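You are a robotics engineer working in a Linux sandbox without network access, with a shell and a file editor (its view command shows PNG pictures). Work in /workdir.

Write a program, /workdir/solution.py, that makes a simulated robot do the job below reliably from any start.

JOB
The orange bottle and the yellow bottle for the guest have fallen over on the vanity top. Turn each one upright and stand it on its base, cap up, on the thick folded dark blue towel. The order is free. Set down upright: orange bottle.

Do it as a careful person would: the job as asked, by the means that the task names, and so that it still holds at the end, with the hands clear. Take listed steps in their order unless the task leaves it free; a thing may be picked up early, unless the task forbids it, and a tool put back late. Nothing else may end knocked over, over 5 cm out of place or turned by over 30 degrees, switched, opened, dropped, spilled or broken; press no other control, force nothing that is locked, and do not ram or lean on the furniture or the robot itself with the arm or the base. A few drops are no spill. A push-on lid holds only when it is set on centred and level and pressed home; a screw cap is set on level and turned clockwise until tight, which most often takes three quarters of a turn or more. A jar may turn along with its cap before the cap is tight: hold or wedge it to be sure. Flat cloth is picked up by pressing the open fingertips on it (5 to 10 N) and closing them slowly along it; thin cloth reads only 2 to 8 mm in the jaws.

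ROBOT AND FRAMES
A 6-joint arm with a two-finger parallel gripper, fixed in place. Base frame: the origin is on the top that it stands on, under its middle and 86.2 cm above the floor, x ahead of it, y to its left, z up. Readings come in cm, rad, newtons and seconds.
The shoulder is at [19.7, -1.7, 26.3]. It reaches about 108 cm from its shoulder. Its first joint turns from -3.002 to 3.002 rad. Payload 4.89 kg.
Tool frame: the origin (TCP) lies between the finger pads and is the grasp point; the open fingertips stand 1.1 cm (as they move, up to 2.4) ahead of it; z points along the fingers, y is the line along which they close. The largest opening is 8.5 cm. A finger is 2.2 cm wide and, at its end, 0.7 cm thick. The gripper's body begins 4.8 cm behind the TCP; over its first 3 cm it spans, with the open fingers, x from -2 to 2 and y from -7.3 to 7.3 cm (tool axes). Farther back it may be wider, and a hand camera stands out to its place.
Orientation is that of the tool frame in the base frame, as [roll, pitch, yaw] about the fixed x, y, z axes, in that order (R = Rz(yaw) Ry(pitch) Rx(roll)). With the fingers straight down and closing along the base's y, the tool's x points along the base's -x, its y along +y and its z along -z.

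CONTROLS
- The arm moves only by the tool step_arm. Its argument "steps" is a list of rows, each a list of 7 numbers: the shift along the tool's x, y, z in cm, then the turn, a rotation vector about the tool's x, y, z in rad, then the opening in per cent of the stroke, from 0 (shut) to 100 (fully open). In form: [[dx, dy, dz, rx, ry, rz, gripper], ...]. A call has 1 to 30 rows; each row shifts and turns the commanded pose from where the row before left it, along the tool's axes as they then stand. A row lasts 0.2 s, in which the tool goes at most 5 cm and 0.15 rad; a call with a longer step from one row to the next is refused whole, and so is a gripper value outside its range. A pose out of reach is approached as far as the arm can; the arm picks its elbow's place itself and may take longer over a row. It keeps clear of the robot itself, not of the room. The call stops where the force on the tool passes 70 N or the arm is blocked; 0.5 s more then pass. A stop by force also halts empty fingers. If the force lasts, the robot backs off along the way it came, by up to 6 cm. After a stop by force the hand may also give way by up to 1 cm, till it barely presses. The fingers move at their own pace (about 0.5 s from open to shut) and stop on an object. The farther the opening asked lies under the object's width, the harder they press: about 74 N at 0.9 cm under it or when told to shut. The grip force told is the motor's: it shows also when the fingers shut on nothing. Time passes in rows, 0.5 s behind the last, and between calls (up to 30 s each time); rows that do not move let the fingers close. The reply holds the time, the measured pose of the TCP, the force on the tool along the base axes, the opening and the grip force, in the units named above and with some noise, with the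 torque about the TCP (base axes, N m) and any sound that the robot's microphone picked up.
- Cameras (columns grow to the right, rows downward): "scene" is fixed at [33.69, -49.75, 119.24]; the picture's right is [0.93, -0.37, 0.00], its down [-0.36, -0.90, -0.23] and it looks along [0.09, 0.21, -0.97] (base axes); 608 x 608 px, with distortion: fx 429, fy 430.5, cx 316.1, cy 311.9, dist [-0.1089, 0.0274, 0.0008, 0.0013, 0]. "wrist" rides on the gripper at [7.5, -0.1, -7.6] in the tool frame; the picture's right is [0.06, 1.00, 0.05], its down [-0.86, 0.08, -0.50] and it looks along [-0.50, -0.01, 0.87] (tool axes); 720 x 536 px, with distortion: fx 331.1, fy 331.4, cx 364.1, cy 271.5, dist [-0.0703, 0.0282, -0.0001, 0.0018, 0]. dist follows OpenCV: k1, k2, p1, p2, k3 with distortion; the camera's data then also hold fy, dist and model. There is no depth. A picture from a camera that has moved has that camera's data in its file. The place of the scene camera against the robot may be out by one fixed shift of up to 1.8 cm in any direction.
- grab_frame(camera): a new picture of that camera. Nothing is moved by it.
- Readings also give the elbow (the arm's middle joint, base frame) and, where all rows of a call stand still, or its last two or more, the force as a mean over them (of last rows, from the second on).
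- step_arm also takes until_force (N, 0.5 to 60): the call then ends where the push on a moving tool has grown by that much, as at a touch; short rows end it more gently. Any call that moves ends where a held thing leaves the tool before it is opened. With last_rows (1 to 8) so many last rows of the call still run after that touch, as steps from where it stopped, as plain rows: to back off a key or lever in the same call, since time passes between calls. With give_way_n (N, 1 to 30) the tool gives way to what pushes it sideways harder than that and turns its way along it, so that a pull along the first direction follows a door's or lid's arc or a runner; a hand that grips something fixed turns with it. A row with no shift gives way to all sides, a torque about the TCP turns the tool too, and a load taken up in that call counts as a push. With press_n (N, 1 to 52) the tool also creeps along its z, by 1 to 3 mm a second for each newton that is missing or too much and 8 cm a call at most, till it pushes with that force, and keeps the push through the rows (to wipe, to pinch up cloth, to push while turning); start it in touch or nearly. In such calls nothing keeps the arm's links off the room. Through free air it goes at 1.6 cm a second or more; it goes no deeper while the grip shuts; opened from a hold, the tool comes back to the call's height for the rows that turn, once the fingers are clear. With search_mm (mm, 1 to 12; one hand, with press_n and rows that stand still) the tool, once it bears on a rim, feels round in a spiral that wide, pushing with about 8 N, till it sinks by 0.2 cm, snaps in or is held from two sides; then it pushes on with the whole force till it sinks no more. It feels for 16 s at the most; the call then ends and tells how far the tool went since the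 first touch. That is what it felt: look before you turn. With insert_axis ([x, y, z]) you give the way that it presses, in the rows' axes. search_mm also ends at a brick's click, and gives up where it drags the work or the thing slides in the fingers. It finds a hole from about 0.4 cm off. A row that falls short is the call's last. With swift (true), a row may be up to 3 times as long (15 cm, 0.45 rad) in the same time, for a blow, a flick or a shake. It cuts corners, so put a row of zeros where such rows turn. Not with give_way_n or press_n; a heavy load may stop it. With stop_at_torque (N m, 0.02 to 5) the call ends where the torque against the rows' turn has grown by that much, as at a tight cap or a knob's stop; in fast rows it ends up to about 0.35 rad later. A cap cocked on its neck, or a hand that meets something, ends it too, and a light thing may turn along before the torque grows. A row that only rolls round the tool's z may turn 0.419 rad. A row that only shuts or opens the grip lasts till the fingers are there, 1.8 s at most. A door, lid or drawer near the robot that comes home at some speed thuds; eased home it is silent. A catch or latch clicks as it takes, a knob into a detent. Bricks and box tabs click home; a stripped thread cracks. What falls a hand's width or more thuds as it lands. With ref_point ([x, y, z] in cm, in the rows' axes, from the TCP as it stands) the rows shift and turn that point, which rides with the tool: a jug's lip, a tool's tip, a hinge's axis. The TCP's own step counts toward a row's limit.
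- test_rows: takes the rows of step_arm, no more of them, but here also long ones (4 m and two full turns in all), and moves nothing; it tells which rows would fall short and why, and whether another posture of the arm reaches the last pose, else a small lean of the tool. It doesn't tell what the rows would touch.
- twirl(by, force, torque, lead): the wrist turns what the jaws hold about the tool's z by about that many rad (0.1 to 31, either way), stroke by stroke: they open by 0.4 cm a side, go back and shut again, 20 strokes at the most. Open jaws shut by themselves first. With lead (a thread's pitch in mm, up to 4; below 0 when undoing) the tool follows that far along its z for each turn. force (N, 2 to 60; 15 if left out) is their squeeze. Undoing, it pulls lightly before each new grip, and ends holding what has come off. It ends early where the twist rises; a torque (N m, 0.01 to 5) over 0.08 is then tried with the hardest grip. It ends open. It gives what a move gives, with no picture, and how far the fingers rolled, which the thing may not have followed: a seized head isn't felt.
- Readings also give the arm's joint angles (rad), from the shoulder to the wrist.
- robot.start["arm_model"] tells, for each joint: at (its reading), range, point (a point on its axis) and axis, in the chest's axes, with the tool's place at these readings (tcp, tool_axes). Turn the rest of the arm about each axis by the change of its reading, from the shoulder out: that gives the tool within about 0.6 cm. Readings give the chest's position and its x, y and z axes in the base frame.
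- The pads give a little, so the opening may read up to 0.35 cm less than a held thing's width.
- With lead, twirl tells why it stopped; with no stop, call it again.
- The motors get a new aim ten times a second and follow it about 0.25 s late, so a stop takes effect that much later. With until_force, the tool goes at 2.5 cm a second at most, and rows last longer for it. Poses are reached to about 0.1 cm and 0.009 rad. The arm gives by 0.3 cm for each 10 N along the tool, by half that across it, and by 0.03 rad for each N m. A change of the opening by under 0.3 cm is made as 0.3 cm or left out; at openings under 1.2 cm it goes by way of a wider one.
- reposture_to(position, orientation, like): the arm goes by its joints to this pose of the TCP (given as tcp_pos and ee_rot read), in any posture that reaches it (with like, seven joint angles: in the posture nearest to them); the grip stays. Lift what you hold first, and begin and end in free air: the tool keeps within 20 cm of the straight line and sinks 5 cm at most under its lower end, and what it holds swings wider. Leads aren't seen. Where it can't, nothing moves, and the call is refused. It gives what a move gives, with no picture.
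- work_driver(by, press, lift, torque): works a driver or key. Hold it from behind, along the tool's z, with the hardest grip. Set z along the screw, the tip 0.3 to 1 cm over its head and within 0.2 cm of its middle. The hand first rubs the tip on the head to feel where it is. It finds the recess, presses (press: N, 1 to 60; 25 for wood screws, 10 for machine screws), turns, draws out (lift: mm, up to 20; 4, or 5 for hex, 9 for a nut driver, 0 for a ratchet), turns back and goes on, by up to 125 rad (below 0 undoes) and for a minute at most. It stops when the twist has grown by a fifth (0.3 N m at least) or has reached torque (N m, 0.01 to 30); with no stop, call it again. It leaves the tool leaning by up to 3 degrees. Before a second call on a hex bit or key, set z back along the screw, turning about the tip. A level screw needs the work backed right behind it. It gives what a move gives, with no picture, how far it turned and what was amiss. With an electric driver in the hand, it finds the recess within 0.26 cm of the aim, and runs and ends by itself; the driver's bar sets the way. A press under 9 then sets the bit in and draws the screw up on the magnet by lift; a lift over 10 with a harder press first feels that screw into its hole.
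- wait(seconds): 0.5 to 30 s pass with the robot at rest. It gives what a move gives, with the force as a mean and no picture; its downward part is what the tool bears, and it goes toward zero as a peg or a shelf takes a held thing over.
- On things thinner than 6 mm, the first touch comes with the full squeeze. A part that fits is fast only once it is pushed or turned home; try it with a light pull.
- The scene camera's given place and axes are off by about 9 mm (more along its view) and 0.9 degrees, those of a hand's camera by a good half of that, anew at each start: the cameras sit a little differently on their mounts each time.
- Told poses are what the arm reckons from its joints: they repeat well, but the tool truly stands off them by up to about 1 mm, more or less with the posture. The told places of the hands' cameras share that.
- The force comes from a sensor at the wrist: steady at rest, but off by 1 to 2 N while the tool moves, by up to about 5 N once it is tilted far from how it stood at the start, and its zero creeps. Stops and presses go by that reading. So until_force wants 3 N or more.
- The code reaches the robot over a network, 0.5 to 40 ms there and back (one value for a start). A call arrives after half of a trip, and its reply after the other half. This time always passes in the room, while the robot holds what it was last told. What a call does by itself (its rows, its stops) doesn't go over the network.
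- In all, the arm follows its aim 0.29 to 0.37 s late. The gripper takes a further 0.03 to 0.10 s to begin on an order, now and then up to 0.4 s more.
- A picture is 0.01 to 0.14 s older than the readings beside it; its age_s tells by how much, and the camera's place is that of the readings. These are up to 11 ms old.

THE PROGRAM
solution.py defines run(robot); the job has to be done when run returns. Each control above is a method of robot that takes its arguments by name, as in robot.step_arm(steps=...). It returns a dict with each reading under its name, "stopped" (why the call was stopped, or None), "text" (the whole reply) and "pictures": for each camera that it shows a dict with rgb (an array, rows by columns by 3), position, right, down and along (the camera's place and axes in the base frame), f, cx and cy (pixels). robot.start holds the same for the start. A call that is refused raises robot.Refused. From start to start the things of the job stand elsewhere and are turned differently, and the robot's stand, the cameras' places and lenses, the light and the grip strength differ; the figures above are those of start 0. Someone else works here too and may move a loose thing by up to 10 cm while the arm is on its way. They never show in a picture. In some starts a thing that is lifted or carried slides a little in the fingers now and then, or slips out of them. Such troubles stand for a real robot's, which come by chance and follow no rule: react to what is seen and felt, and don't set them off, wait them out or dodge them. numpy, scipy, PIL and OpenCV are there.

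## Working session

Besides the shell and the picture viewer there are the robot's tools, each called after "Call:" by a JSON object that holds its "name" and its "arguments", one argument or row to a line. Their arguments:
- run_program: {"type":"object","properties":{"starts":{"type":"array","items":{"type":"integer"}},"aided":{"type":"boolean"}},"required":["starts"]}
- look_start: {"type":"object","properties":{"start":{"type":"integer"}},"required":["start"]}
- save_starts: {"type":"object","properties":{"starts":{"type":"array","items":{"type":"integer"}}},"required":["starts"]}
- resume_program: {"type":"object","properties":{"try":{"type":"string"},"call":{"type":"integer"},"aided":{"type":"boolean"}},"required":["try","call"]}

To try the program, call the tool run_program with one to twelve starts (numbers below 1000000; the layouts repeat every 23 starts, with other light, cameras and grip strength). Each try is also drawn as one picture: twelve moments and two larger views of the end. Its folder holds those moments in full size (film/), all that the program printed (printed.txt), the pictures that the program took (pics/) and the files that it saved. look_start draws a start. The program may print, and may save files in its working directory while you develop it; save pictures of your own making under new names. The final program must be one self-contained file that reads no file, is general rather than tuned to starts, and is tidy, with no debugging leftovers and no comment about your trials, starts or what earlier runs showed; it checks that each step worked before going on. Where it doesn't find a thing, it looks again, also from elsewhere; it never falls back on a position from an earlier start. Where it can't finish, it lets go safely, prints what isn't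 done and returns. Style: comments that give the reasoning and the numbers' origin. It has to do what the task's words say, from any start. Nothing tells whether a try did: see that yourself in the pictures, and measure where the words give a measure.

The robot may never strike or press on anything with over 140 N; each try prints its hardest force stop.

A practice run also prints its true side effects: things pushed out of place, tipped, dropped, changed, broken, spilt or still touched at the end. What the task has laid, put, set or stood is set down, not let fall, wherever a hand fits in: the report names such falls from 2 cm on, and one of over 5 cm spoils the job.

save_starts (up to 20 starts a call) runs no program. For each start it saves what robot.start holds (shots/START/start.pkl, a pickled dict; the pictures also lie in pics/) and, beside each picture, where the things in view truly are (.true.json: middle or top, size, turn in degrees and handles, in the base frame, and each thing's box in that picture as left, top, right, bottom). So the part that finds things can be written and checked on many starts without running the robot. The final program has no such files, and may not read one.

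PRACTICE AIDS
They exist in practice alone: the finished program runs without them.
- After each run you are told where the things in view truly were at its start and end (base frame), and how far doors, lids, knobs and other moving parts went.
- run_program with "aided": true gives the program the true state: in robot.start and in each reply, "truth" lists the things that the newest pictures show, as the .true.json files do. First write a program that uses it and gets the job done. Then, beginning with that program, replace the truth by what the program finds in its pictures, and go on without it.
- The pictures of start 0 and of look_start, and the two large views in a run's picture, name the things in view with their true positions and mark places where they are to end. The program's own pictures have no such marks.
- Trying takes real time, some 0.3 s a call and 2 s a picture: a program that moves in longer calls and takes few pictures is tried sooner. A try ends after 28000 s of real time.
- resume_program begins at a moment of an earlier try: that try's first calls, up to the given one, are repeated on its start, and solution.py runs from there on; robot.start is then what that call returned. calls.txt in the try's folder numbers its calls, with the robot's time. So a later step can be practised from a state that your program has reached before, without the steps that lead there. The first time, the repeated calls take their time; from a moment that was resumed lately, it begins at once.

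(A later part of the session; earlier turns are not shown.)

```bash
cd /workdir && cat src/e_plan.py
```

```text
# ---------------------------------------------------------------- planning

STAND_OFF = 8.0  # the hand comes and goes along its z by this much, which frees the fingers from a bottle
LIFT = 4.0  # a bottle goes straight up by this much before it is carried off
HOVER = 6.5  # and arrives this far over its place, which allows for a slide of 4 cm in the fingers
SINK = 2.6  # how far a bottle sinks into the towel by its weight, as measured by touch
DETOUR = 4.5  # the cost of laying a bottle elsewhere before standing it up; a gap that shrinks to a touch costs 1
LEAN = 5 * DEG  # the first bottle is stood with this much lean, so that it can only settle against the second
NUDGE = 0.3  # the second is then tipped toward it by this much at the shoulder, so that they share the lean


@dataclass
class Grip:
    cost: float
    take: Pose  # the tool's pose for gripping
    lift: np.ndarray  # the shift that then frees the bottle
    hold: Pose  # the tool's pose in the bottle's frame once the jaws have squared it
    width: float


def roomy(width):
    """The opening at which the fingers pass a bottle of this width freely."""
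    return min(OPEN, width + 3.0)


def strain(q):
    """A cost for joints near the end of their range, which would leave no room for corrections."""
    spare = np.minimum(q - JOINT_LOW, JOINT_HIGH - q)
    return (np.maximum(1 - spare / 0.3, 0) ** 2).sum(1)


def pose_costs(room, stages, bottle=None):
    """For alternatives that each pass through these stages (poses, opening, hold): their cost, infinite if out of reach."""
    joints = [joints_for(poses, 0.04) for poses, _, _ in stages]
    sound = np.all([np.abs(q - joints[0]).max(1) < 1.0 for q in joints], axis=0)
    costs = np.full(len(sound), np.inf)
    if sound.any():
        costs[sound] = np.max([room.crowding(q[sound], width, bottle, hold) + strain(q[sound])
                               for q, (_, width, hold) in zip(joints, stages)], axis=0)
    return costs


def watch_pose(room, eye, target, twist=0.0):
    """A tool pose from which the hand camera sees the target, as near to this eye and twist as it can be."""
    easy = room.at([50, 18, 55])
    poses, costs = [], []
    for pull, more in itertools.product(np.linspace(0, 1, 15), (0, 0.4, -0.4, 0.8, -0.8)):
        place = eye + pull * (easy - eye)
        out = unit(level(place - HUB))
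        R = turn(turn_between(-UP, unit(target - place))) @ axes_from(-UP, turn(UP * (twist + more)) @ np.cross(UP, out))
        poses.append(Pose(place, R @ turn([-8 * DEG, 0, 0])))  # aimed low, as the fingers hide the picture's foot
        costs.append(2 * pull + 0.5 * abs(more))
    tools = Pose.join(poses) @ room.camera.inverse()
    return tools[np.argmin(costs + 3 * pose_costs(room, [(tools, OPEN, None)]))]


def holds_for(bottle, face, tilt, height, short, camera):
    """The tool's poses in a bottle's frame, for arrays of these choices.

    The hand comes from one of the four sides (0 and 2: it then grips the flat
    faces), tilted toward the cap, at a height on the bottle, stopping a little
    short of its axis, with the camera toward the cap (1) or the foot (-1).
    """
    toward, cos, sin = heading(face * 90 * DEG), np.cos(tilt)[:, None], np.sin(tilt)[:, None]
    z, x = -cos * toward - sin * UP, camera[:, None] * (cos * UP - sin * toward)
    return Pose(np.outer(height * bottle.length, UP) + short[:, None] * toward, np.stack([x, np.cross(z, x), z], -1))


def palm_gaps(bottle, holds):
    """For tool poses in a bottle's frame, its gap to the palm, which is 4 wide and begins 4.8 behind the TCP."""
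    points = holds.inverse().apply(bottle.shape.rings[:, ::12].reshape(-1, 3) * bottle.length)
    return np.where(np.abs(points[..., 0]) < 2, points[..., 2], np.inf).min(-1) + 4.8


def way_out(room, bottle):
    """The shift that lifts a bottle clear: straight up, but out from under the robot's plate if need be."""
    distance, way = grid_of(np.arange(0, 15, 2), np.arange(0, 360, 20) * DEG).reshape(-1, 2).T
    shifts = distance[:, None] * heading(way)
    low, high = (placed(bottle.pose.shifted(shifts + rise * UP), bottle.balls()) for rise in (1, LIFT + 2))
    if room.stand_gaps(high[0]) > 0.7:
        return LIFT * UP
    costs = 0.03 * distance + tightness(room.stand_gaps(high), 2.0) + tightness(room.thing_gaps(low), 3.0)
    return shifts[costs.argmin()] + LIFT * UP


def grips_for(room, bottle, faces=(0, 1, 2, 3), tilts=range(0, 56, 5)):
    """The best few ways to grip a bottle by its body, as it lies or stands."""
    lying = bottle.lean > 45 * DEG
    frame = bottle.pose
    if lying:  # a slight roll is left to the jaws, so that both fingertips stay off the table
        up = frame.R.T @ UP
        roll = (np.arctan2(up[1], up[0]) + 45 * DEG) % (90 * DEG) - 45 * DEG
        frame = frame @ Pose(np.zeros(3), turn(UP * np.clip(roll, -12 * DEG, 12 * DEG)))
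    # A lying bottle that is too wide for the jaws is taken by its neck.
    heights = (0.34, 0.42, 0.48, 0.54, 0.6, 0.68, 0.92) if lying else (0.56, 0.62, 0.67, 0.72)
    face, tilt, height, short, camera = grid_of(faces, np.multiply(tilts, DEG), heights,
                                                np.arange(-0.8, 1.7, 0.4), (1, -1)).reshape(-1, 5).T
    holds = holds_for(bottle, face, tilt, height, short, camera)
    broad = face.round() % 2 == 1
    widths = np.where(broad, *bottle.widths(height * bottle.length))
    palm = palm_gaps(bottle, holds)
    rest = ball_gaps(placed(holds, hand_balls(room.camera, OPEN)[FINGER_BALLS + PALM_BALLS:]), bottle.balls())
    lens = ball_gaps(placed(holds, np.array([[*room.camera.p, 0]])), bottle.balls())
    costs = tightness(rest, 1.0) + tightness(lens, NEAREST + 1.5) + 2 * np.maximum(widths - 7.0, 0)
    costs += 20 * (face - face.round()) ** 2
    if lying:  # near its centre of mass
        costs += 12 * (height - 0.42) ** 2 + 3 * broad * np.abs(height - 0.42) + 0.3 * (height < 0.4)
        costs += 0.2 * short ** 2 + tightness(palm, 1.3)
    else:  # by its flat faces, high enough to hang plumb, deep in the hand, and so that the camera sees past the cap
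        costs += 30 * (height - 0.67) ** 2 + broad + 0.12 * (short + 0.8) ** 2 + 0.5 * (camera < 0) + 2 * tilt ** 2
    usable = np.nonzero((palm > 0.4) & (rest > 0.2) & (widths < OPEN - 0.35))[0]

    # Where the wrist cannot meet the bottle squarely, the hand comes askew and the jaws turn the bottle.
    k, skew = (a.ravel() for a in np.meshgrid(usable, np.array([0, 6, -6, 12, -12, 24, -24, 36, -36]) * DEG))
    square = frame @ holds[k]
    takes = Pose(square.p, turn(np.outer(skew, UP)) @ square.R)
    costs = costs[k] + (1 + broad[k]) * (np.abs(skew) / (14 * DEG if lying else 22 * DEG)) ** 1.5
    tips = (takes.p + finger_tip(widths[k])[:, None] * takes.R[:, :, 2])[:, 2]
    tips -= 1.1 * np.abs(takes.R[:, 2, 0]) + (widths[k] / 2 + 0.7) * np.abs(takes.R[:, 2, 1])
    costs += tightness(tips - room.table, 0.7)
    sound = (costs < 6) & (takes.R[:, 2, 2] < (-0.5 if lying else 0.1))
    k, takes, costs = k[sound], takes[sound], costs[sound]
    if not len(k):
        return []
    lift = way_out(room, bottle)
    costs += pose_costs(room, [(poses, OPEN, None) for poses in
                               (takes, takes.backed(STAND_OFF), takes.shifted(lift))], bottle)
    grips = {}
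    for i in np.argsort(costs)[:np.isfinite(costs).sum()]:
        kind = face[k[i]], round(tilt[k[i]] / DEG) // 10, camera[k[i]]
        if kind not in grips and len(grips) < 10:
            grips[kind] = Grip(costs[i], takes[i], lift, holds[k[i]], widths[k[i]])
    return list(grips.values())


def arrival(tools):
    """Where the hand ends its way with a bottle that it is to set down at these tool poses: higher, and a little short."""
    return tools.shifted((SINK + HOVER) * UP - 4 * unit(level(tools.R[..., 2])))


def stand_costs(room, bottle, grip, stands):
    """What it costs to bring the gripped bottle to each of these standing poses, and to leave it there."""
    tools = stands @ grip.hold
    return pose_costs(room, [(tools.shifted(-UP), roomy(grip.width), None), (arrival(tools), grip.width, grip.hold),
                             (tools.backed(STAND_OFF), roomy(grip.width), None)], bottle)


def plate_costs(room, bottle, stands):
    """A cost for standing a bottle close to the robot's plate, which may reach out over the towel."""
    return 3 * tightness(box_gaps(placed(stands, bottle.balls()), *room.STAND[0]) - 0.5, 1.5)


def ranked(room, bottle, options):
    """From (grip, standing poses, further costs), the (cost, grip, standing pose) within reach, the best first."""
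    plans = []
    for grip, stands, costs in options:
        costs = costs + grip.cost + stand_costs(room, bottle, grip, stands) + plate_costs(room, bottle, stands)
        order = np.argsort(costs)[:np.isfinite(costs).sum()]
        sectors = np.arctan2(stands.R[order, 1, 0], stands.R[order, 0, 0]) // (20 * DEG)  # the best for each heading
        plans += [(costs[k], grip, stands[k]) for k in order[np.unique(sectors, return_index=True)[1]]]
    return sorted(plans, key=lambda plan: plan[0])


def bare_spots(room, bottle):
    """The best few places on the bare top near a bottle, and their costs."""
    spots, free = room.bare[:, :3], room.bare[:, 3]

    def distances(place):
        return np.linalg.norm(level(spots - place), axis=1)

    costs = 2 * tightness(free - 3.5, 6.5) + 0.01 * distances(bottle.on_axis(0.42))
    costs += 0.03 * np.maximum(np.abs(distances(HUB) - 55) - 15, 0)  # within easy reach
    costs += tightness(-room.towel.inside(spots) - 4, 4.0)
    costs += 0.04 * np.maximum(bottle.length - room.local(spots)[:, 1], 0)  # not to topple off the top
    for other in room.bottles.values():
        costs += (other.shape is not bottle.shape) * tightness(distances(other.middle) - 10, 6.0)
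    chosen = []
    for k in np.argsort(costs):
        if len(chosen) < 8 and np.all(np.linalg.norm(spots[chosen] - spots[k], axis=1) > 5):
            chosen.append(k)
    return spots[chosen], costs[chosen]


def taking_costs(room, bottle, poses, *choices):
    """What it will cost to take a bottle from each of these poses, by the best of these choices for holds_for."""
    return np.min([pose_costs(room, [(takes, OPEN, None), (takes.backed(STAND_OFF), OPEN, None)], bottle)
                   for takes in (poses @ hold for hold in holds_for(bottle, *grid_of(*choices).reshape(-1, 5).T))], 0)


def plans_for_top(room, bottle, grips):
    """Ways to stand a bottle on the bare top nearby, turned so that it can then be taken by its flat faces."""
    spots, costs = bare_spots(room, bottle)
    yaws = turn(np.outer(np.arange(0, 360, 12) * DEG, UP))
    stands = Pose.join([Pose(spots[:, None], yaws)])
    costs = np.repeat(costs, len(yaws)) + taking_costs(room, bottle, stands, (0, 2), [5 * DEG], [0.67], [-0.8], [1])
    return ranked(room, bottle, [(grip, stands, costs) for grip in grips])


def plans_for_laying(room, bottle, detour):
    """Ways to lay a bottle on the bare top, for where no grip with which it could be stood up is within reach."""
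    spots, spot_costs = bare_spots(room, bottle)
    yaws = turn(np.outer(np.arange(0, 360, 20) * DEG, UP))
    options = []
    faces = np.add.outer(range(4), np.arange(-20, 21, 10) / 90).ravel()  # the hand may also come a little from the side
    for grip in grips_for(room, bottle, faces, range(-50, 51, 10)):
        face = round(np.arctan2(*-grip.hold.R[1::-1, 2]) / (90 * DEG))  # this one stays on top
        level_axes = axes_from(heading(face * 90 * DEG), UP).T
        middles = spots + bottle.widths(0.6 * bottle.length)[face % 2] / 2 * UP
        rests = Pose.join([Pose(middles[:, None], yaws @ level_axes)]).backed(bottle.length / 2)
        costs = detour + np.repeat(spot_costs, len(yaws))
        costs += np.minimum(taking_costs(room, bottle, rests, [face], [40 * DEG], [0.45], [0.8], (1, -1)), 3)
        for ends in (rests.p, rests.backed(-bottle.length).p):
            costs += 0.3 * np.maximum(4 - room.within_bare(ends), 0)
        options.append((grip, rests, costs))
    return ranked(room, bottle, options)


def facing(grip, ways):
    """The axes of an upright bottle for which the gripping hand is on the side of each of these headings."""
    return turn(np.outer(ways - np.arctan2(*-grip.hold.R[1::-1, 2]), UP))


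def leaning_side(bottle):
    """The level direction of the flat face toward which a standing bottle leans."""
    side = unit(level(bottle.pose.R[:, 1]))
    return side if side @ bottle.axis > 0 else -side


def plans_for_second(room, bottle, first):
    """Ways to stand a bottle with its narrow edge under the first one's lean, the hand on its far side."""
    side = leaning_side(first)
    askew = np.arange(-24, 25, 8) * DEG
    options = []
    for grip in grips_for(room, bottle, (0, 2)):
        stands = Pose.join([beside(first, bottle, R) for R in facing(grip, np.arctan2(side[1], side[0]) + askew)])
        options.append((grip, stands, (askew / (25 * DEG)) ** 2 + tightness(room.towel.inside(stands.p) - 3, 2.0)))
    return [plan for plan in ranked(room, bottle, options) if room.towel.inside(plan[2].p) > 2.5]


def plans_for_first(room, bottle, second):
    """Ways to stand the first bottle on the towel, leaning toward a place to which the second can be brought."""
    grips, second_grips = grips_for(room, bottle, (0, 2)), grips_for(room, second, (0, 2))
    if not second_grips:
        return []
    towel = room.towel
    u, v, slant = grid_of(np.arange(-5, 6) * towel.half[0] / 8.5, np.arange(-4, 5) * towel.half[1] / 6,
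                          np.arange(0, 360, 11.25) * DEG).reshape(-1, 3).T
    way = slant + turn_vector(towel.pose.R)[2]
    feet = towel.pose.apply(np.column_stack([u, v, -SINK + 0 * u]))
    apart = (0.12 * bottle.length + 0.2 * second.length + 1) * heading(way)  # half a thickness, half a width, the lean
    middles, second_feet = feet + apart / 2, feet + apart
    leaning = turn(LEAN * np.cross(UP, heading(way)))
    costs = 3 * tightness(towel.inside(feet) - 3, 5.0) + 3 * tightness(towel.inside(second_feet) - 3, 5.0)
    # The towel bears the pair most evenly across its middle, on a diagonal.
    costs += 3 * np.cos(2 * slant) ** 2 + 0.2 * np.linalg.norm(level(middles - towel.pose.p), axis=1)
    costs += plate_costs(room, second, Pose(second_feet, turn(np.outer(way, UP))))
    costs += 0.03 * np.maximum(5 - room.local(middles + 25 * heading(way))[:, 1], 0)  # not to topple off the top
    for dent in room.dents:  # where it did not stand well before
        costs += tightness(np.linalg.norm(level(feet - dent), axis=1), 4.0)
    crosswise = Pose(feet, leaning @ turn(np.outer(way + 90 * DEG, UP)))
    best = np.argsort(costs + plate_costs(room, bottle, crosswise))[:500]
    way, feet, second_feet, leaning, costs = (a[best] for a in (way, feet, second_feet, leaning, costs))
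    then = copy.copy(room)
    then.bottles = {}
    costs += np.min([grip.cost + stand_costs(then, second, grip, Pose(second_feet, facing(grip, way)))
                     for grip in second_grips], axis=0)
    return ranked(room, bottle, [(grip, Pose(feet, leaning @ facing(grip, way + hand)), costs)
                                 for grip in grips for hand in (90 * DEG, -90 * DEG)])


def beside(first, bottle, axes, rise=0.0):
    """The pose with these axes in which a bottle just clears the leaning first one, its foot higher by rise."""
    side = leaning_side(first)
    own, theirs = bottle.at(Pose(np.zeros(3), axes)).points(), first.points() - first.pose.p
    own_heights, their_heights = own[:, :, 2].mean(1) + rise, theirs[:, :, 2].mean(1)
    lid = 0.4 * (their_heights > 0.9 * first.length)  # the lid's hinge and thumb tab stand out
    distance = ((theirs @ side).max(1) + lid
                + np.interp(their_heights, own_heights, (own @ -side).max(1), left=-9, right=-9)).max()
    # Its edge is to meet the middle of the first one's shoulder.
    ring = own[len(own) // 2]
    aside = level(first.on_axis(0.6) - first.pose.p - ring[np.argmin(ring @ side)])
    # The gap closes as its foot meets the towel, which then begins to give under the first bottle.
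    gap = np.interp(rise, (0, SINK + 1, SINK + HOVER), (-0.1, 0.15, 0.8))
    return Pose(first.pose.p + rise * UP + aside + (distance + gap - aside @ side) * side, axes)


def line(start, goal, ease=np.linspace(0, 1, 21)[:, None]):
    return Pose(start.p + ease * (goal.p - start.p), start.R @ turn(ease * turn_vector(start.R.T @ goal.R)))


def reachable(path):
    """As much of a path as the arm can follow."""
    return path[np.minimum(np.arange(len(path)), np.isfinite(joints_for(path[1:])[:, 0]).cumprod().sum())]


def route(room, start, goal, width, bottle=None, hold=None):
    """The best of several arched paths between two tool poses: cost, path and its crowding; None if all would touch.

    The tool goes straight and turns either way round, or goes as the joints take it.
    """
    t = np.linspace(0, 1, 81)[:, None]
    ease = 3 * t ** 2 - 2 * t ** 3
    spare = np.minimum(0.5 * t - 0.15, 0)  # the arm may begin at the very end of its reach
    ends = joints_for(Pose.join([start, goal]), spare[[0, -1]])
    if np.isnan(ends).any():
        return None
    pointer = UP if hold is None else hold.R.T @ UP  # what is tipped no more than needed: the bottle, or the tool
    swing = turn_between(start.R @ pointer, goal.R @ pointer)
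    twist = turn_vector(start.R.T @ turn(-swing) @ goal.R) @ pointer
    ways = [Pose(start.p + ease * (goal.p - start.p), turn(ease * swing) @ start.R @ turn(ease * angle * pointer))
            for angle in (twist, twist - np.copysign(2 * np.pi, twist))]
    ways.append(poses_at(ends[0] + ease * (ends[1] - ends[0])))
    least, best = np.inf, None
    for way, arch, aside in itertools.product(ways, (0, 7, 14, 22, 32, 44), (0, 16, -16)):
        path = way.shifted(3 * t * (1 - t) * arch * UP + 3 * ease * (1 - ease) * aside * room.vanity.R[:, 1])
        q = joints_for(path, spare)
        steps = np.abs(np.diff(q, axis=0)).max(1)
        cost = 0.006 * (arch + abs(aside)) + 0.05 * steps.sum()
        if not (steps.max() < 0.25 and cost < least):
            continue
        crowding = room.crowding(q, width, bottle, hold) + tightness(path.p[:, 2] - room.table - 2.5, 3.0)
        # However tight the ends are, the path has to leave that behind within a few centimetres.
        near_ends = np.maximum(1 - cdist(path.p, path.p[[0, -1]]) / 6, 0)
        excess = (crowding - (near_ends * crowding[[0, -1]]).max(1)).max()
        cost += 2 * excess + 2 * crowding.mean() + 0.3 * strain(q).max()
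        if hold is not None:  # should the bottle slip, it is to land on the bare top, not on the floor or on a thing
            cost += 0.05 * np.maximum(10 - room.local(path.p)[:, 1], 0).mean()
            caps = placed(path @ hold.inverse(), bottle.balls())[:, -1]
            cost += 0.3 * np.clip(3 - room.within_bare(caps), 0, 5).mean()
            leans = np.arccos(np.clip((path.R @ pointer)[:, 2], -1, 1))
            cost += 3 * (leans.max() - leans[[0, -1]].max())  # tipped, it may turn in the fingers
        if cost < least and excess < 2.5:
            least, best = cost, (cost, path, crowding)
    return best
```

```bash
cd /workdir && cat src/d_room.py
```

```text
# -------------------------------------------------------------------- room

def find_vanity(scene):
    """The vanity's frame (origin on the front edge, y toward the mirror) and the side to which its top runs on.

    The front edge is a long straight step in brightness that has the robot just
    behind it, white top on that side, and plain darker floor on the other.
    """
    grey = np.log(np.maximum(scene.balanced().min(2), 0.1))
    slopes = [cv2.Sobel(cv2.blur(grey, (3, 3)), cv2.CV_32F, 1 - k, k, scale=1 / 8) * scene.clear for k in (0, 1)]
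    white = ((grey > -0.45) & scene.clear).view(np.uint8)
    plain = ((cv2.dilate(np.hypot(*slopes), np.ones((15, 15))) < 0.06) & (grey < -0.2) & scene.clear).view(np.uint8)
    offsets = np.arange(-35, 0, 0.25)
    lines = grid_of(np.arange(20, 115, 1.5), offsets, [0])[:, :, 0]  # nearer than 20, the robot hides the edge
    strip = grid_of(np.arange(30, 105, 3), np.arange(2, 35, 3), [0]).reshape(-1, 3)
    best = -1, None, None
    for angle, side in itertools.product(np.arange(0, 360, 0.5) * DEG, (1, -1)):
        frame = Pose(level(HUB), turn(UP * angle))
        uv, _ = scene.project(frame.apply(lines * [side, 1, 1]))
        along = side * unit(uv[-1] - uv[0])
        gx, gy = (scene.sample(slope, uv) for slope in slopes)
        rise, askew = gx * along[:, 1] - gy * along[:, 0], np.abs(gx * along[:, 0] + gy * along[:, 1])
        hits = ndimage.minimum_filter1d(np.clip(rise - 6 * askew, 0, 0.02), 2, axis=0).sum(0)
        frame = frame.shifted(frame.R[:, 1] * offsets[hits.argmax()])
        behind, before = (scene.project(frame.apply(strip * [side, way, 1]))[0] for way in (1, -1))
        floor = (scene.sample(plain, before).sum() + 5) / (scene.sample(scene.clear.view(np.uint8), before).sum() + 10)
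        score = hits.max() * scene.sample(white, behind).mean() * (0.3 + floor)
        if score > best[0]:
            best = score, frame, side
    return best[1:]


class Towel:
    """The folded towel: pose (origin in the middle of its top, x along it), half sizes and its blue's saturation."""

    THICKNESS = 5.5  # as measured by touch; a bottle sinks in by about half of that

    def __init__(self, pose, half, blue):
        self.pose, self.half, self.blue = pose, np.asarray(half), blue

    def inside(self, points):
        """How far these points are inside the towel's rim, seen from above."""
        return (self.half - np.abs(self.pose.inverse().apply(points)[..., :2])).min(-1)

    def covers(self, other):
        """Whether another outline lies within this one, but for the tips of its corners."""
        points = other.pose.apply(grid_of(*np.outer(other.half, np.linspace(-1, 1, 11)), [0]).reshape(-1, 3))
        return (self.inside(points) > -1.5).mean() > 0.85


def from_above(views, cells, measure):
    """What measure(view) shows at these cells, going mostly by the views from right above them."""
    total, weight = np.zeros(cells.shape[:2]), np.full(cells.shape[:2], 1e-30)
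    for view in views:
        uv, depth = view.project(cells)
        steep = view.shows(uv, depth) * unit(view.pose.p - cells)[..., 2] ** 20
        total += steep * view.sample(measure(view), uv)
        weight += steep
    return (total / weight).astype(np.float32)


def find_towel(views, cells):
    """The towel among these 0.5 cm cells at half its height, or None: the only broad patch of deep blue.

    The brush is narrow, and the face cloth is paler and cut up by white stripes.
    """
    blue = from_above(views, cells, View.blueness)
    broad = cv2.erode(cv2.blur(blue, (5, 5)), cv2.getStructuringElement(cv2.MORPH_ELLIPSE, (15, 15)), borderValue=0)
    core = np.unravel_index(broad.argmax(), broad.shape)
    if broad[core] < 0.4:
        return None
    patches, _ = ndimage.label(ndimage.binary_opening(blue > 0.8 * broad[core], np.ones((7, 7))))
    towel = cells[patches == patches[core]]
    middle, size, angle = cv2.minAreaRect(towel[:, :2].astype(np.float32))
    if size[0] < size[1]:
        size, angle = size[::-1], angle + 90
    if not (14 < size[0] < 31 and 12 < size[1] < 22):  # it measures about 24 by 17, less what the robot's plate hides
        return None
    top = Pose([*middle, towel[0, 2] + Towel.THICKNESS / 2], turn(UP * angle * DEG))
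    return Towel(top, np.array(size) / 2, broad[core])


def hand_balls(camera, width):
    """Balls (x, y, z, radius) that fill the hand and its camera, in the tool frame: fingers, palm, the rest."""
    inner, tip = width / 2, finger_tip(width)
    balls = [(x, sign * (inner + 0.45), tip - back, 0.5)
             for x in (-0.6, 0.6) for sign in (1, -1) for back in (0.45, 2.2)]
    balls += [(0, sign * (inner + 1.3), tip - 4.8, 1.4) for sign in (1, -1)]
    balls += [(0, y * (4.3 + width / 8.5), -6.6, 2.1) for y in (-1, -0.5, 0, 0.5, 1)]
    balls += [(0, 0, z, 4.0) for z in (-10.3, -14.0)]
    balls += [(-4.4, y, z, 1.5) for y in (-0.8, 0.8) for z in (-9.6, -11.6)]  # the cable box
    body = camera.backed(2.2).p
    return np.array(balls + [(*body, 2.2), (5.2, 0, body[2] - 0.5, 1.8)])


FINGER_BALLS, PALM_BALLS = 10, 5


def placed(poses, balls):
    """Balls given in a frame, as they stand at each of these poses of that frame."""
    centres = poses.apply(balls[:, :3])
    return np.concatenate([centres, np.broadcast_to(balls[:, 3:], centres[..., :1].shape)], axis=-1)


def arm_balls(q):
    """Balls that fill the arm at rows of joint angles: shoulder and upper arm, elbow and forearm, wrist."""
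    side, elbow, cuff, wrist, R = skeleton(q)
    knuckle = cuff + WRIST_SIDE * side

    def chain(a, b, count, radius):
        centres = np.linspace(a, b, count, axis=1)
        return np.concatenate([centres, np.full_like(centres[..., :1], radius)], axis=2)

    upper = [chain(HUB + 0 * side, HUB + 14.5 * side, 3, 6.3), chain(HUB + 13.8 * side, elbow + 13.8 * side, 8, 5.3)]
    fore = [chain(elbow + 14.5 * side, elbow + 2 * side, 3, 6.3), chain(elbow, cuff, 9, 4.0)]
    hand = [chain(cuff - side, knuckle, 4, 4.4), chain(knuckle - 0.25 * (wrist - knuckle), wrist, 4, 4.4),
            chain(wrist - 2.5 * R[:, :, 2], wrist + 7 * R[:, :, 2], 3, 4.4)]
    return [np.concatenate(part, axis=1) for part in (upper, fore, hand)]


def ball_gaps(a, b):
    """For each row, the smallest gap between two sets of balls."""
    square = (a[..., :3] ** 2).sum(-1)[..., None] + (b[..., :3] ** 2).sum(-1)[..., None, :]
    square = square - 2 * a[..., :3] @ np.swapaxes(b[..., :3], -1, -2)
    return (np.sqrt(np.maximum(square, 0)) - a[..., 3, None] - b[..., None, :, 3]).min((-1, -2))


def box_gaps(balls, low, high):
    """For each row, the smallest gap between a set of balls and a box."""
    beyond = np.maximum(np.subtract(low, balls[..., :3]), balls[..., :3] - high)
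    return (np.linalg.norm(np.maximum(beyond, 0), axis=-1) + np.minimum(beyond.max(-1), 0) - balls[..., 3]).min(-1)


def tightness(gap, wanted):
    """0 with the wanted gap, 1 at a touch, and steeply more for an overlap."""
    return np.maximum(1 - gap / wanted, 0) ** 2 + 8 * np.maximum(-gap, 0)


class Room:
    """What is known of the vanity and the things on it."""

    MIRROR = 55.0  # the mirror cabinet begins no nearer than this behind the front edge
    # The robot's own stand, as boxes measured in pictures: the plate, which reaches out over the top,
    # the pole on it with the berth that the arm gives it, and the arm's foot.
    STAND = [((-12.5, -21.3, 7), (15.3, 14, 10)), ((-12, -21, 7), (-4, -13.4, 150)), ((0, -6, 7), (12, 6, 22))]

    def __init__(self, scene, camera):
        self.vanity, self.side = find_vanity(scene)
        self.camera = camera
        self.table = 0.0
        self.towel = None
        self.bottles = {}
        self.points = np.zeros((0, 3))
        self.dents = []  # where the first bottle has been stood on the towel
        self.field = None  # for each 1 cm cell, the distance to the nearest thing
        self.bare = np.zeros((0, 4))  # places on the bare top, each with its distance to the nearest thing or edge

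    def at(self, points):
        """Places given as: along the top away from the robot, behind the front edge, above the base."""
        return self.vanity.apply(np.asarray(points, float) * [self.side, 1, 1])

    def local(self, points):
        return self.vanity.inverse().apply(points) * [self.side, 1, 1]

    def on_top(self, bottle):
        """Whether a bottle stands or lies on the hard top."""
        return bottle.middle[2] - self.table < (0.5 if bottle.lean < 45 * DEG else 0.2) * bottle.length + 1.2

    def sights_of(self, bottle, views):
        """The views nearest to a bottle, less what the other bottle hides of it."""
        def distance(thing, view):
            return np.linalg.norm(level(thing.middle - view.pose.p))

        return [view.without([other for other in self.bottles.values()
                              if other.shape is not bottle.shape and distance(other, view) < distance(bottle, view)])
                for view in nearest_views(views, bottle.middle, 4)]

    def take_in(self, points):
        """Part a survey's surface points into the top and what stands on it."""
        low = points[np.abs(points[:, 2]) < 2.5, 2]
        if len(low):
            self.table = np.percentile(low, 25)  # the rest are on the face cloth and the cords
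        points = points[(points[:, 2] > self.table + 2) & (self.stand_gaps(np.insert(points, 3, 0, 1)[:, None]) > 1.5)]
        self.points = points[cKDTree(points).query_ball_point(points, 2.5, return_length=True) > 100]  # not stray matches

    def map(self):
        """Take the surface points that are neither towel nor bottle for the tops of things to keep clear of."""
        points = self.points
        if self.towel:
            points = points[(self.towel.inside(points) < -2) | (points[:, 2] > self.towel.pose.p[2] + 2.5)]
        for bottle in self.bottles.values():
            balls = placed(bottle.pose, bottle.balls())
            points = points[(cdist(points, balls[:, :3]) - balls[:, 3]).min(1) > 2.5]
        self.points = points
        self.corner, shape = np.array([-20, -10, 0]), (160, 80, 45)
        cells = np.round(self.local(points) - self.corner).astype(int)
        cells = cells[((cells >= 0) & (cells < shape)).all(1)]
        self.tops = np.full(shape[:2], -1)
        np.maximum.at(self.tops, tuple(cells[:, :2].T), cells[:, 2])
        self.field = ndimage.distance_transform_edt(np.arange(shape[2]) > self.tops[..., None])

    def map_bare(self, views, cells):
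        """Note which of these 0.5 cm cells on the top are bare, or will be once a bottle is lifted off them."""
        bare = from_above(views, cells, View.whiteness) > 0.6
        hidden = np.zeros_like(bare)
        for bottle in self.bottles.values():
            balls = placed(bottle.pose, bottle.balls())
            if self.on_top(bottle):
                hidden |= (np.linalg.norm(cells[..., None, :2] - balls[:, :2], axis=-1) - balls[:, 3]).min(-1) < 2
        # Under a bottle and in its shadow, the top is taken to be as it is next to that.
        bare = bare[tuple(ndimage.distance_transform_edt(hidden, return_indices=True)[1])]
        bare &= self.local(cells)[..., 1] > 2
        free = 0.5 * ndimage.distance_transform_edt(np.pad(bare, 1))[1:-1, 1:-1]
        spots = np.dstack([cells, free])[::4, ::4].reshape(-1, 4)
        elsewhere = cdist(self.bare[:, :3], spots[:, :3]).min(1) > 2
        self.bare = np.concatenate([self.bare[elsewhere], spots[spots[:, 3] > 4]])

    def within_bare(self, points):
        """How far these points are inside the bare top, seen from above."""
        return (self.bare[:, 3] - cdist(points[:, :2], self.bare[:, :2])).max(1, initial=-np.inf)

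    def stand_gaps(self, balls):
        return np.min([box_gaps(balls, *box) for box in self.STAND], axis=0)

    def thing_gaps(self, balls):
        if self.field is None:  # unseen so far: anything may stand there, up to the height of a spray bottle
            return (balls[..., 2] - balls[..., 3]).min(-1) - 28
        cells = np.moveaxis(self.local(balls[..., :3]) - self.corner, -1, 0)
        return (ndimage.map_coordinates(self.field, cells, order=1, cval=20) - balls[..., 3]).min(-1)

    def crowding(self, q, width, bottle=None, hold=None):
        """How tight it is for the arm at rows of joint angles.

        The hand may touch the given bottle. With hold (the tool's pose in the bottle's frame) it carries it.
        """
        tools = poses_at(q)
        upper, fore, wrist = arm_balls(q)
        hand = placed(tools, hand_balls(self.camera, width))
        ends = hand
        if hold is not None:
            ends = np.concatenate([hand, placed(tools @ hold.inverse(), bottle.balls())], axis=1)
        moving = np.concatenate([ends, wrist, fore], axis=1)
        solid = np.concatenate([ends[:, FINGER_BALLS:], wrist], axis=1)
        local, radii = self.local(moving[..., :3]), moving[..., 3]
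        gaps = [(self.thing_gaps(moving), 4.0),
                ((solid[..., 2] - solid[..., 3]).min(1) - self.table, 2.5),
                ((self.MIRROR - local[..., 1] - radii).min(1) + 2, 4.0),
                ((local[..., 0] - radii).min(1) + 22, 4.0),  # a side wall may stand right behind the robot
                (self.stand_gaps(moving), 2.0),
                (ball_gaps(np.concatenate([ends, wrist], axis=1), upper), 3.0),
                (ball_gaps(ends, fore), 1.5)]
        for other in self.bottles.values():
            if bottle is None or other.shape is not bottle.shape:
                whole = np.concatenate([moving, upper], axis=1)
                gaps.append((ball_gaps(whole, placed(other.pose, other.balls())) - 0.5, 3.5))
        if self.towel:
            parts = np.concatenate([self.towel.pose.inverse().apply(moving[..., :3]), moving[..., 3:]], axis=2)
            gaps.append((box_gaps(parts, [*-self.towel.half, -20], [*self.towel.half, 0]), 5.5))
        return sum(tightness(*gap) for gap in gaps)
```

```bash
cd /workdir && cat src/b_view.py
```

```text
# ---------------------------------------------------------------- pictures

NEAREST = 2.0  # the hand camera shows nothing that is nearer


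def finger_tip(width):
    """How far the fingertips stand ahead of the TCP: they swing from 2.4 (shut) to 1.1 (open)."""
    return 2.4 - 1.3 * (width / OPEN) ** 2


def finger_boxes(width):
    """Corners (low, high) of boxes round the +y finger in the tool frame, at an opening."""
    inner, tip = width / 2, finger_tip(width)
    return [((-1.1, inner, tip - 3.8), (1.1, inner + 0.9, tip)),
            ((-1.4, inner, tip - 5.9), (1.4, inner + 2.6, tip - 3.6)),
            ((-2.0, 0.0, -8.0), (2.0, 6.3 + width / 8.5, -4.8))]


class View:
    """A picture freed of lens distortion, with its camera's pose and colour maps."""

    def __init__(self, picture, tool=None, width=None):
        rgb = np.ascontiguousarray(picture["rgb"], np.uint8)
        lens = np.array([[picture["f"], 0, picture["cx"]],
                         [0, picture.get("fy", picture["f"]), picture["cy"]], [0, 0, 1]], float)
        border = 20  # straightening the barrel distortion pushes the rim outward
        self.K = lens + [[0, 0, border], [0, 0, border], [0, 0, 0]]
        self.size = (rgb.shape[1] + 2 * border, rgb.shape[0] + 2 * border)
        dist = np.asarray(picture.get("dist", np.zeros(5)), float)
        mx, my = cv2.initUndistortRectifyMap(lens, dist, None, self.K, self.size, cv2.CV_32FC1)
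        self.rgb = cv2.remap(rgb, mx, my, cv2.INTER_CUBIC, borderMode=cv2.BORDER_REPLICATE)
        self.framed = ((mx > 2) & (my > 2) & (mx < rgb.shape[1] - 3) & (my < rgb.shape[0] - 3)).astype(np.uint8)
        clear = self.framed.copy()
        self.told = Pose(picture["position"], axes_from(picture["along"], np.asarray(picture["right"], float)))
        self.pose = self.told
        self.tool, self.width = tool, width
        if tool is not None:
            self._blank_fingers(clear)
        self.clear = clear > 0  # pixels that show the room
        self._maps = {}

    def _blank_fingers(self, clear):
        """The fingers are the dark, grey pixels near where the fingers must be."""
        near = np.zeros_like(clear)
        for (low, high), sign in itertools.product(finger_boxes(self.width), (1, -1)):
            corners = np.array(list(itertools.product(*zip(np.subtract(low, 0.7), np.add(high, 0.7)))))
            uv, depth = self.project(self.tool.apply(corners * [1, sign, 1]))
            cv2.fillConvexPoly(near, cv2.convexHull(uv[depth > 0.3].astype(np.int32)), 1)
        smooth = cv2.blur(self.rgb, (3, 3)).astype(int)
        grey = (np.ptp(smooth, axis=2) < 0.3 * smooth.max(2) + 8) & (smooth.max(2) < 110)
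        fingers = cv2.morphologyEx(near * grey, cv2.MORPH_OPEN, np.ones((7, 7), np.uint8))  # not cords or shadows
        fingers = cv2.morphologyEx(fingers, cv2.MORPH_CLOSE, np.ones((31, 31), np.uint8))  # with the pads' light edges
        clear[cv2.dilate(fingers, np.ones((7, 7), np.uint8)) > 0] = 0

    def without(self, bottles, colour=None):
        """This view, less what these bottles hide; what has the given colour is in front of them."""
        view = copy.copy(self)
        in_front = self.colour(colour) > 0 if colour else False
        for bottle in bottles:
            view.clear = view.clear & ((bottle.silhouette(self, 0.4) == 0) | in_front)
        return view

    def without_balls(self, balls):
        """This view, less what these balls (x, y, z, radius) hide, with a margin for the camera's told place."""
        view, hidden = copy.copy(self), np.zeros_like(self.framed)
        for uv, depth, radius in zip(*self.project(balls[:, :3]), balls[:, 3]):
            cv2.circle(hidden, uv.round().astype(int), round((radius + 2) * self.K[0, 0] / max(depth, 5)), 1, -1)
        view.clear = self.clear & (hidden == 0)
        return view

    def project(self, points):
        local = (points - self.pose.p) @ self.pose.R
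        depth = local[..., 2]
        return local[..., :2] / np.maximum(depth, 0.3)[..., None] * self.K[[0, 1], [0, 1]] + self.K[:2, 2], depth

    def local_rays(self, uv):
        flat = (np.asarray(uv, float) - self.K[:2, 2]) / self.K[[0, 1], [0, 1]]
        return np.concatenate([flat, np.ones_like(flat[..., :1])], axis=-1)

    def rays_into_jaws(self):
        """Pixels strewn over the picture's middle, and points along their rays in the tool frame.

        Points behind a finger are put far away.
        """
        uv = grid_of(np.arange(-250, 250, 18) + self.K[0, 2], np.arange(0, self.size[1], 18)).reshape(-1, 2)
        uv += np.random.default_rng(0).uniform(0, 18, uv.shape)
        uv = uv[self.sample(self.framed, uv) > 0.99]
        depths = np.geomspace(NEAREST, 19, 48)
        rays = (self.tool.inverse() @ self.pose).apply(self.local_rays(uv)[:, None] * depths[:, None])
        mirrored = np.where([False, True, False], np.abs(rays), rays)
        for low, high in finger_boxes(self.width):
            within = ((mirrored > np.subtract(low, [0.2, 0, 0.2])) & (mirrored < np.add(high, 0.2))).all(-1)
            rays[within.cumsum(1) > 0] = 99
        return uv, rays

    def at_height(self, uv, z):
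        """Where the rays through these pixels meet the level z."""
        rays = self.local_rays(uv) @ self.pose.R.T
        return self.pose.p + rays * ((z - self.pose.p[2]) / np.minimum(rays[..., 2], -1e-3))[..., None]

    def sample(self, image, uv):
        """The image at these pixels, interpolated; zero outside the picture."""
        return ndimage.map_coordinates(image, [uv[..., 1], uv[..., 0]], order=1, output=np.float32)

    def shows(self, uv, depth):
        shown = self.sample(self.clear.view(np.uint8), uv) > 0.99
        if self.tool is not None and depth.size and depth.min() < 10:
            # The fingers hide neither what is on the camera's side of them nor the middle of their gap.
            x, y, z = np.moveaxis((self.tool.inverse() @ self.pose).apply(self.local_rays(uv) * depth[..., None]), -1, 0)
            shown |= ((x > 2) | ((np.abs(y) < 1.2) & (z > -4))) & (depth < 10) & (self.sample(self.framed, uv) > 0.99)
        return shown & (depth > 1.5)

    def balanced(self):
        """The picture with the colour cast taken out; the white top comes to about 1."""
        if "balanced" not in self._maps:
            rgb = cv2.GaussianBlur(self.rgb.astype(np.float32), (0, 0), 0.8)
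            some = rgb[::4, ::4][self.clear[::4, ::4]]
            some = some[(np.ptp(some, axis=1) < 0.3 * some.max(1)) & (some.max(1) < 250)]
            white = np.full(3, 160.0)
            if len(some) > 100:
                white = np.median(some[some.min(1) >= np.percentile(some.min(1), 75)], axis=0)
            self._maps["balanced"] = (rgb / np.maximum(white, 20)).astype(np.float32)
        return self._maps["balanced"]

    def colour(self, name):
        """Mask of the pixels that have one of HUES."""
        if name not in self._maps:
            hue, saturation, value = cv2.split(cv2.cvtColor(self.balanced(), cv2.COLOR_RGB2HSV))
            low, high = HUES[name]
            chroma = saturation * value * ((hue > low) & (hue < high) & (saturation > PALE))
            # A blurred edge lies where the colour has fallen to half, whatever is behind it.
            mask = (chroma > 0.045) & (chroma > 0.5 * cv2.dilate(chroma, np.ones((5, 5), np.uint8)))
            mask = cv2.morphologyEx(mask.astype(np.uint8), cv2.MORPH_OPEN, np.ones((3, 3), np.uint8))
            count, patches = cv2.connectedComponents(mask)
            vivid = np.bincount(patches[(saturation > VIVID) & (chroma > 0.09) & (mask > 0)], minlength=count)
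            self._maps[name] = (vivid > 0.1 * np.bincount(patches.ravel()))[patches].astype(np.uint8)
        return self._maps[name]

    def blueness(self):
        """The saturation of blue pixels, zero for all others."""
        hue, saturation, value = cv2.split(cv2.cvtColor(self.balanced(), cv2.COLOR_RGB2HSV))
        return saturation * ((hue > 205) & (hue < 240) & (value > 0.1))

    def whiteness(self):
        """Mask of the pixels that may be the bare top, lit or in shade."""
        _, saturation, value = cv2.split(cv2.cvtColor(self.balanced(), cv2.COLOR_RGB2HSV))
        return cv2.erode(((saturation < 0.2) & (value > 0.4)).astype(np.uint8), np.ones((3, 3), np.uint8))


# As measured in balanced pictures: the bottles' hues (degrees) and their least
# saturation, face on and at their rims, which mirror the white top.
HUES = {"orange": (8, 37), "yellow": (40, 66)}
VIVID, PALE = 0.55, 0.25


def calibrate(views):
    """The small pose by which the hand camera sits off its told place.

    Rays to one feature from two survey poses meet only if the camera's seat is
    right, and the hand is turned differently for each picture.
    """
    sift, matcher = cv2.SIFT_create(1200, contrastThreshold=0.015), cv2.BFMatcher()
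    found = []
    for view in views:
        inner = cv2.erode(view.clear.astype(np.uint8), np.ones((15, 15), np.uint8))
        found.append(sift.detectAndCompute(cv2.cvtColor(view.rgb, cv2.COLOR_RGB2GRAY), inner))

    def miss(seat, a, b, rays_a, rays_b):
        pose_a, pose_b = a.told @ seat, b.told @ seat
        base = unit(pose_b.p - pose_a.p)
        ra, rb = rays_a @ pose_a.R.T, rays_b @ pose_b.R.T
        na, nb = np.cross(base, ra), np.cross(base, rb)
        return a.K[0, 0] * (na * rb).sum(1) / np.sqrt((na ** 2).sum(1) + (nb ** 2).sum(1) + 1e-9)  # pixels

    def seat_of(x):
        return Pose(x[:3], turn(x[3:]))

    pairs = []
    for i, j in itertools.combinations(range(len(views)), 2):
        (keys_a, marks_a), (keys_b, marks_b) = found[i], found[j]
        if len(keys_a) < 10 or len(keys_b) < 10:
            continue
        good = [m for m, n in matcher.knnMatch(marks_a, marks_b, k=2) if m.distance < 0.75 * n.distance]
        if len(good) >= 10:
            rays_a = unit(views[i].local_rays([keys_a[m.queryIdx].pt for m in good]))
            rays_b = unit(views[j].local_rays([keys_b[m.trainIdx].pt for m in good]))
            sane = np.abs(miss(seat_of(np.zeros(6)), views[i], views[j], rays_a, rays_b)) < 12
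            pairs.append((views[i], views[j], rays_a[sane], rays_b[sane]))
    spread = np.array([0.4] * 3 + [0.5 * DEG] * 3)  # the told error of the camera's place and axes
    x = np.zeros(6)
    for softness in (2.0, 0.4):
        x = least_squares(lambda y: np.concatenate([miss(seat_of(y), *pair) for pair in pairs] + [0.3 * y / spread]),
                          x, x_scale=spread, loss="cauchy", f_scale=softness).x
    return seat_of(x)


def height_image(view, others):
    """Height at every second pixel (NaN if unsure), by sweeping level planes through neighbouring views."""
    half = np.array([[0.5, 0, -0.25], [0, 0.5, -0.25], [0, 0, 1]])
    size = (view.size[0] // 2, view.size[1] // 2)

    def small(v):
        rgb = cv2.resize(v.rgb, size, interpolation=cv2.INTER_AREA).astype(np.float32)
        # Mostly the blue channel: it also parts yellow and orange from white.
        grey = rgb @ np.float32([0.2, 0.3, 0.5])
        return grey - grey.mean(), cv2.erode(cv2.resize(v.clear.astype(np.uint8), size), np.ones((9, 9), np.uint8))

    def mean(image):
        return cv2.blur(image, (7, 7))

    def plane_to_image(v, z):
        return half @ v.K @ v.pose.R.T @ np.column_stack([[1, 0, 0], [0, 1, 0], z * UP - v.pose.p])

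    heights = np.arange(-4.0, 32.0, 0.75)
    own, own_clear = small(view)
    own_mean = mean(own)
    own_var = mean(own * own) - own_mean ** 2
    smalls = [small(other) for other in others]
    score = np.zeros((len(heights),) + own.shape, np.float32)
    for k, z in enumerate(heights):
        back = np.linalg.inv(plane_to_image(view, z))
        total, count = np.zeros_like(own), np.zeros_like(own)
        for other, (image, clear) in zip(others, smalls):
            warp = plane_to_image(other, z) @ back
            moved = cv2.warpPerspective(image, warp, size, flags=cv2.INTER_LINEAR | cv2.WARP_INVERSE_MAP)
            seen = cv2.warpPerspective(clear, warp, size, flags=cv2.INTER_NEAREST | cv2.WARP_INVERSE_MAP)
            moved_mean = mean(moved)
            spread = np.sqrt((own_var + 1) * (np.maximum(mean(moved * moved) - moved_mean ** 2, 0) + 1))
            total += seen * np.maximum((mean(own * moved) - own_mean * moved_mean) / spread, 0)
            count += seen
        score[k] = total / np.maximum(count, 2)  # one neighbour alone is no proof
    best = score.argmax(0)
    peak = score.max(0)
    rival = np.where(np.abs(np.arange(len(heights))[:, None, None] - best) > 4, score, 0).max(0)
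    sure = (own_clear > 0) & (peak > 0.7) & (peak - rival > 0.12) & (best > 0) & (best < len(heights) - 1)
    # True surfaces give connected patches of like height; false matches give specks.
    patches = np.where(sure, best, -9).astype(np.int16)
    cv2.filterSpeckles(patches, -9, 25, 1)
    v, u = np.nonzero(patches >= 0)
    k = best[v, u]
    below, at, above = score[k - 1, v, u], score[k, v, u], score[k + 1, v, u]
    z = np.full(own.shape, np.nan)
    z[v, u] = heights[k] + 0.75 * (above - below) / (2 * (2 * at - above - below) + 1e-6)
    return z


def surface_points(views):
    """Points on the things in view, kept where other views agree rather than see through them."""
    images = []
    for view in views:
        others = sorted((v for v in views if v is not view), key=lambda v: np.linalg.norm(v.pose.p - view.pose.p))
        images.append(height_image(view, others[:4]))
    kept = []
    for view, image in zip(views, images):
        v, u = np.nonzero(np.isfinite(image))
        points = view.at_height(np.column_stack([u, v]) * 2 + 0.5, image[v, u])
        votes = np.zeros(len(points))
        for other, other_image in zip(views, images):
            if other is not view:
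                uv = (other.project(points)[0] - 0.5) / 2
                z = ndimage.map_coordinates(other_image, [uv[:, 1], uv[:, 0]], order=0, cval=np.nan)
                votes += np.abs(z - points[:, 2]) < 1.0
                votes -= 0.7 * (z < points[:, 2] - 4)
        kept.append(points[votes >= 1])
    return np.concatenate(kept)
```

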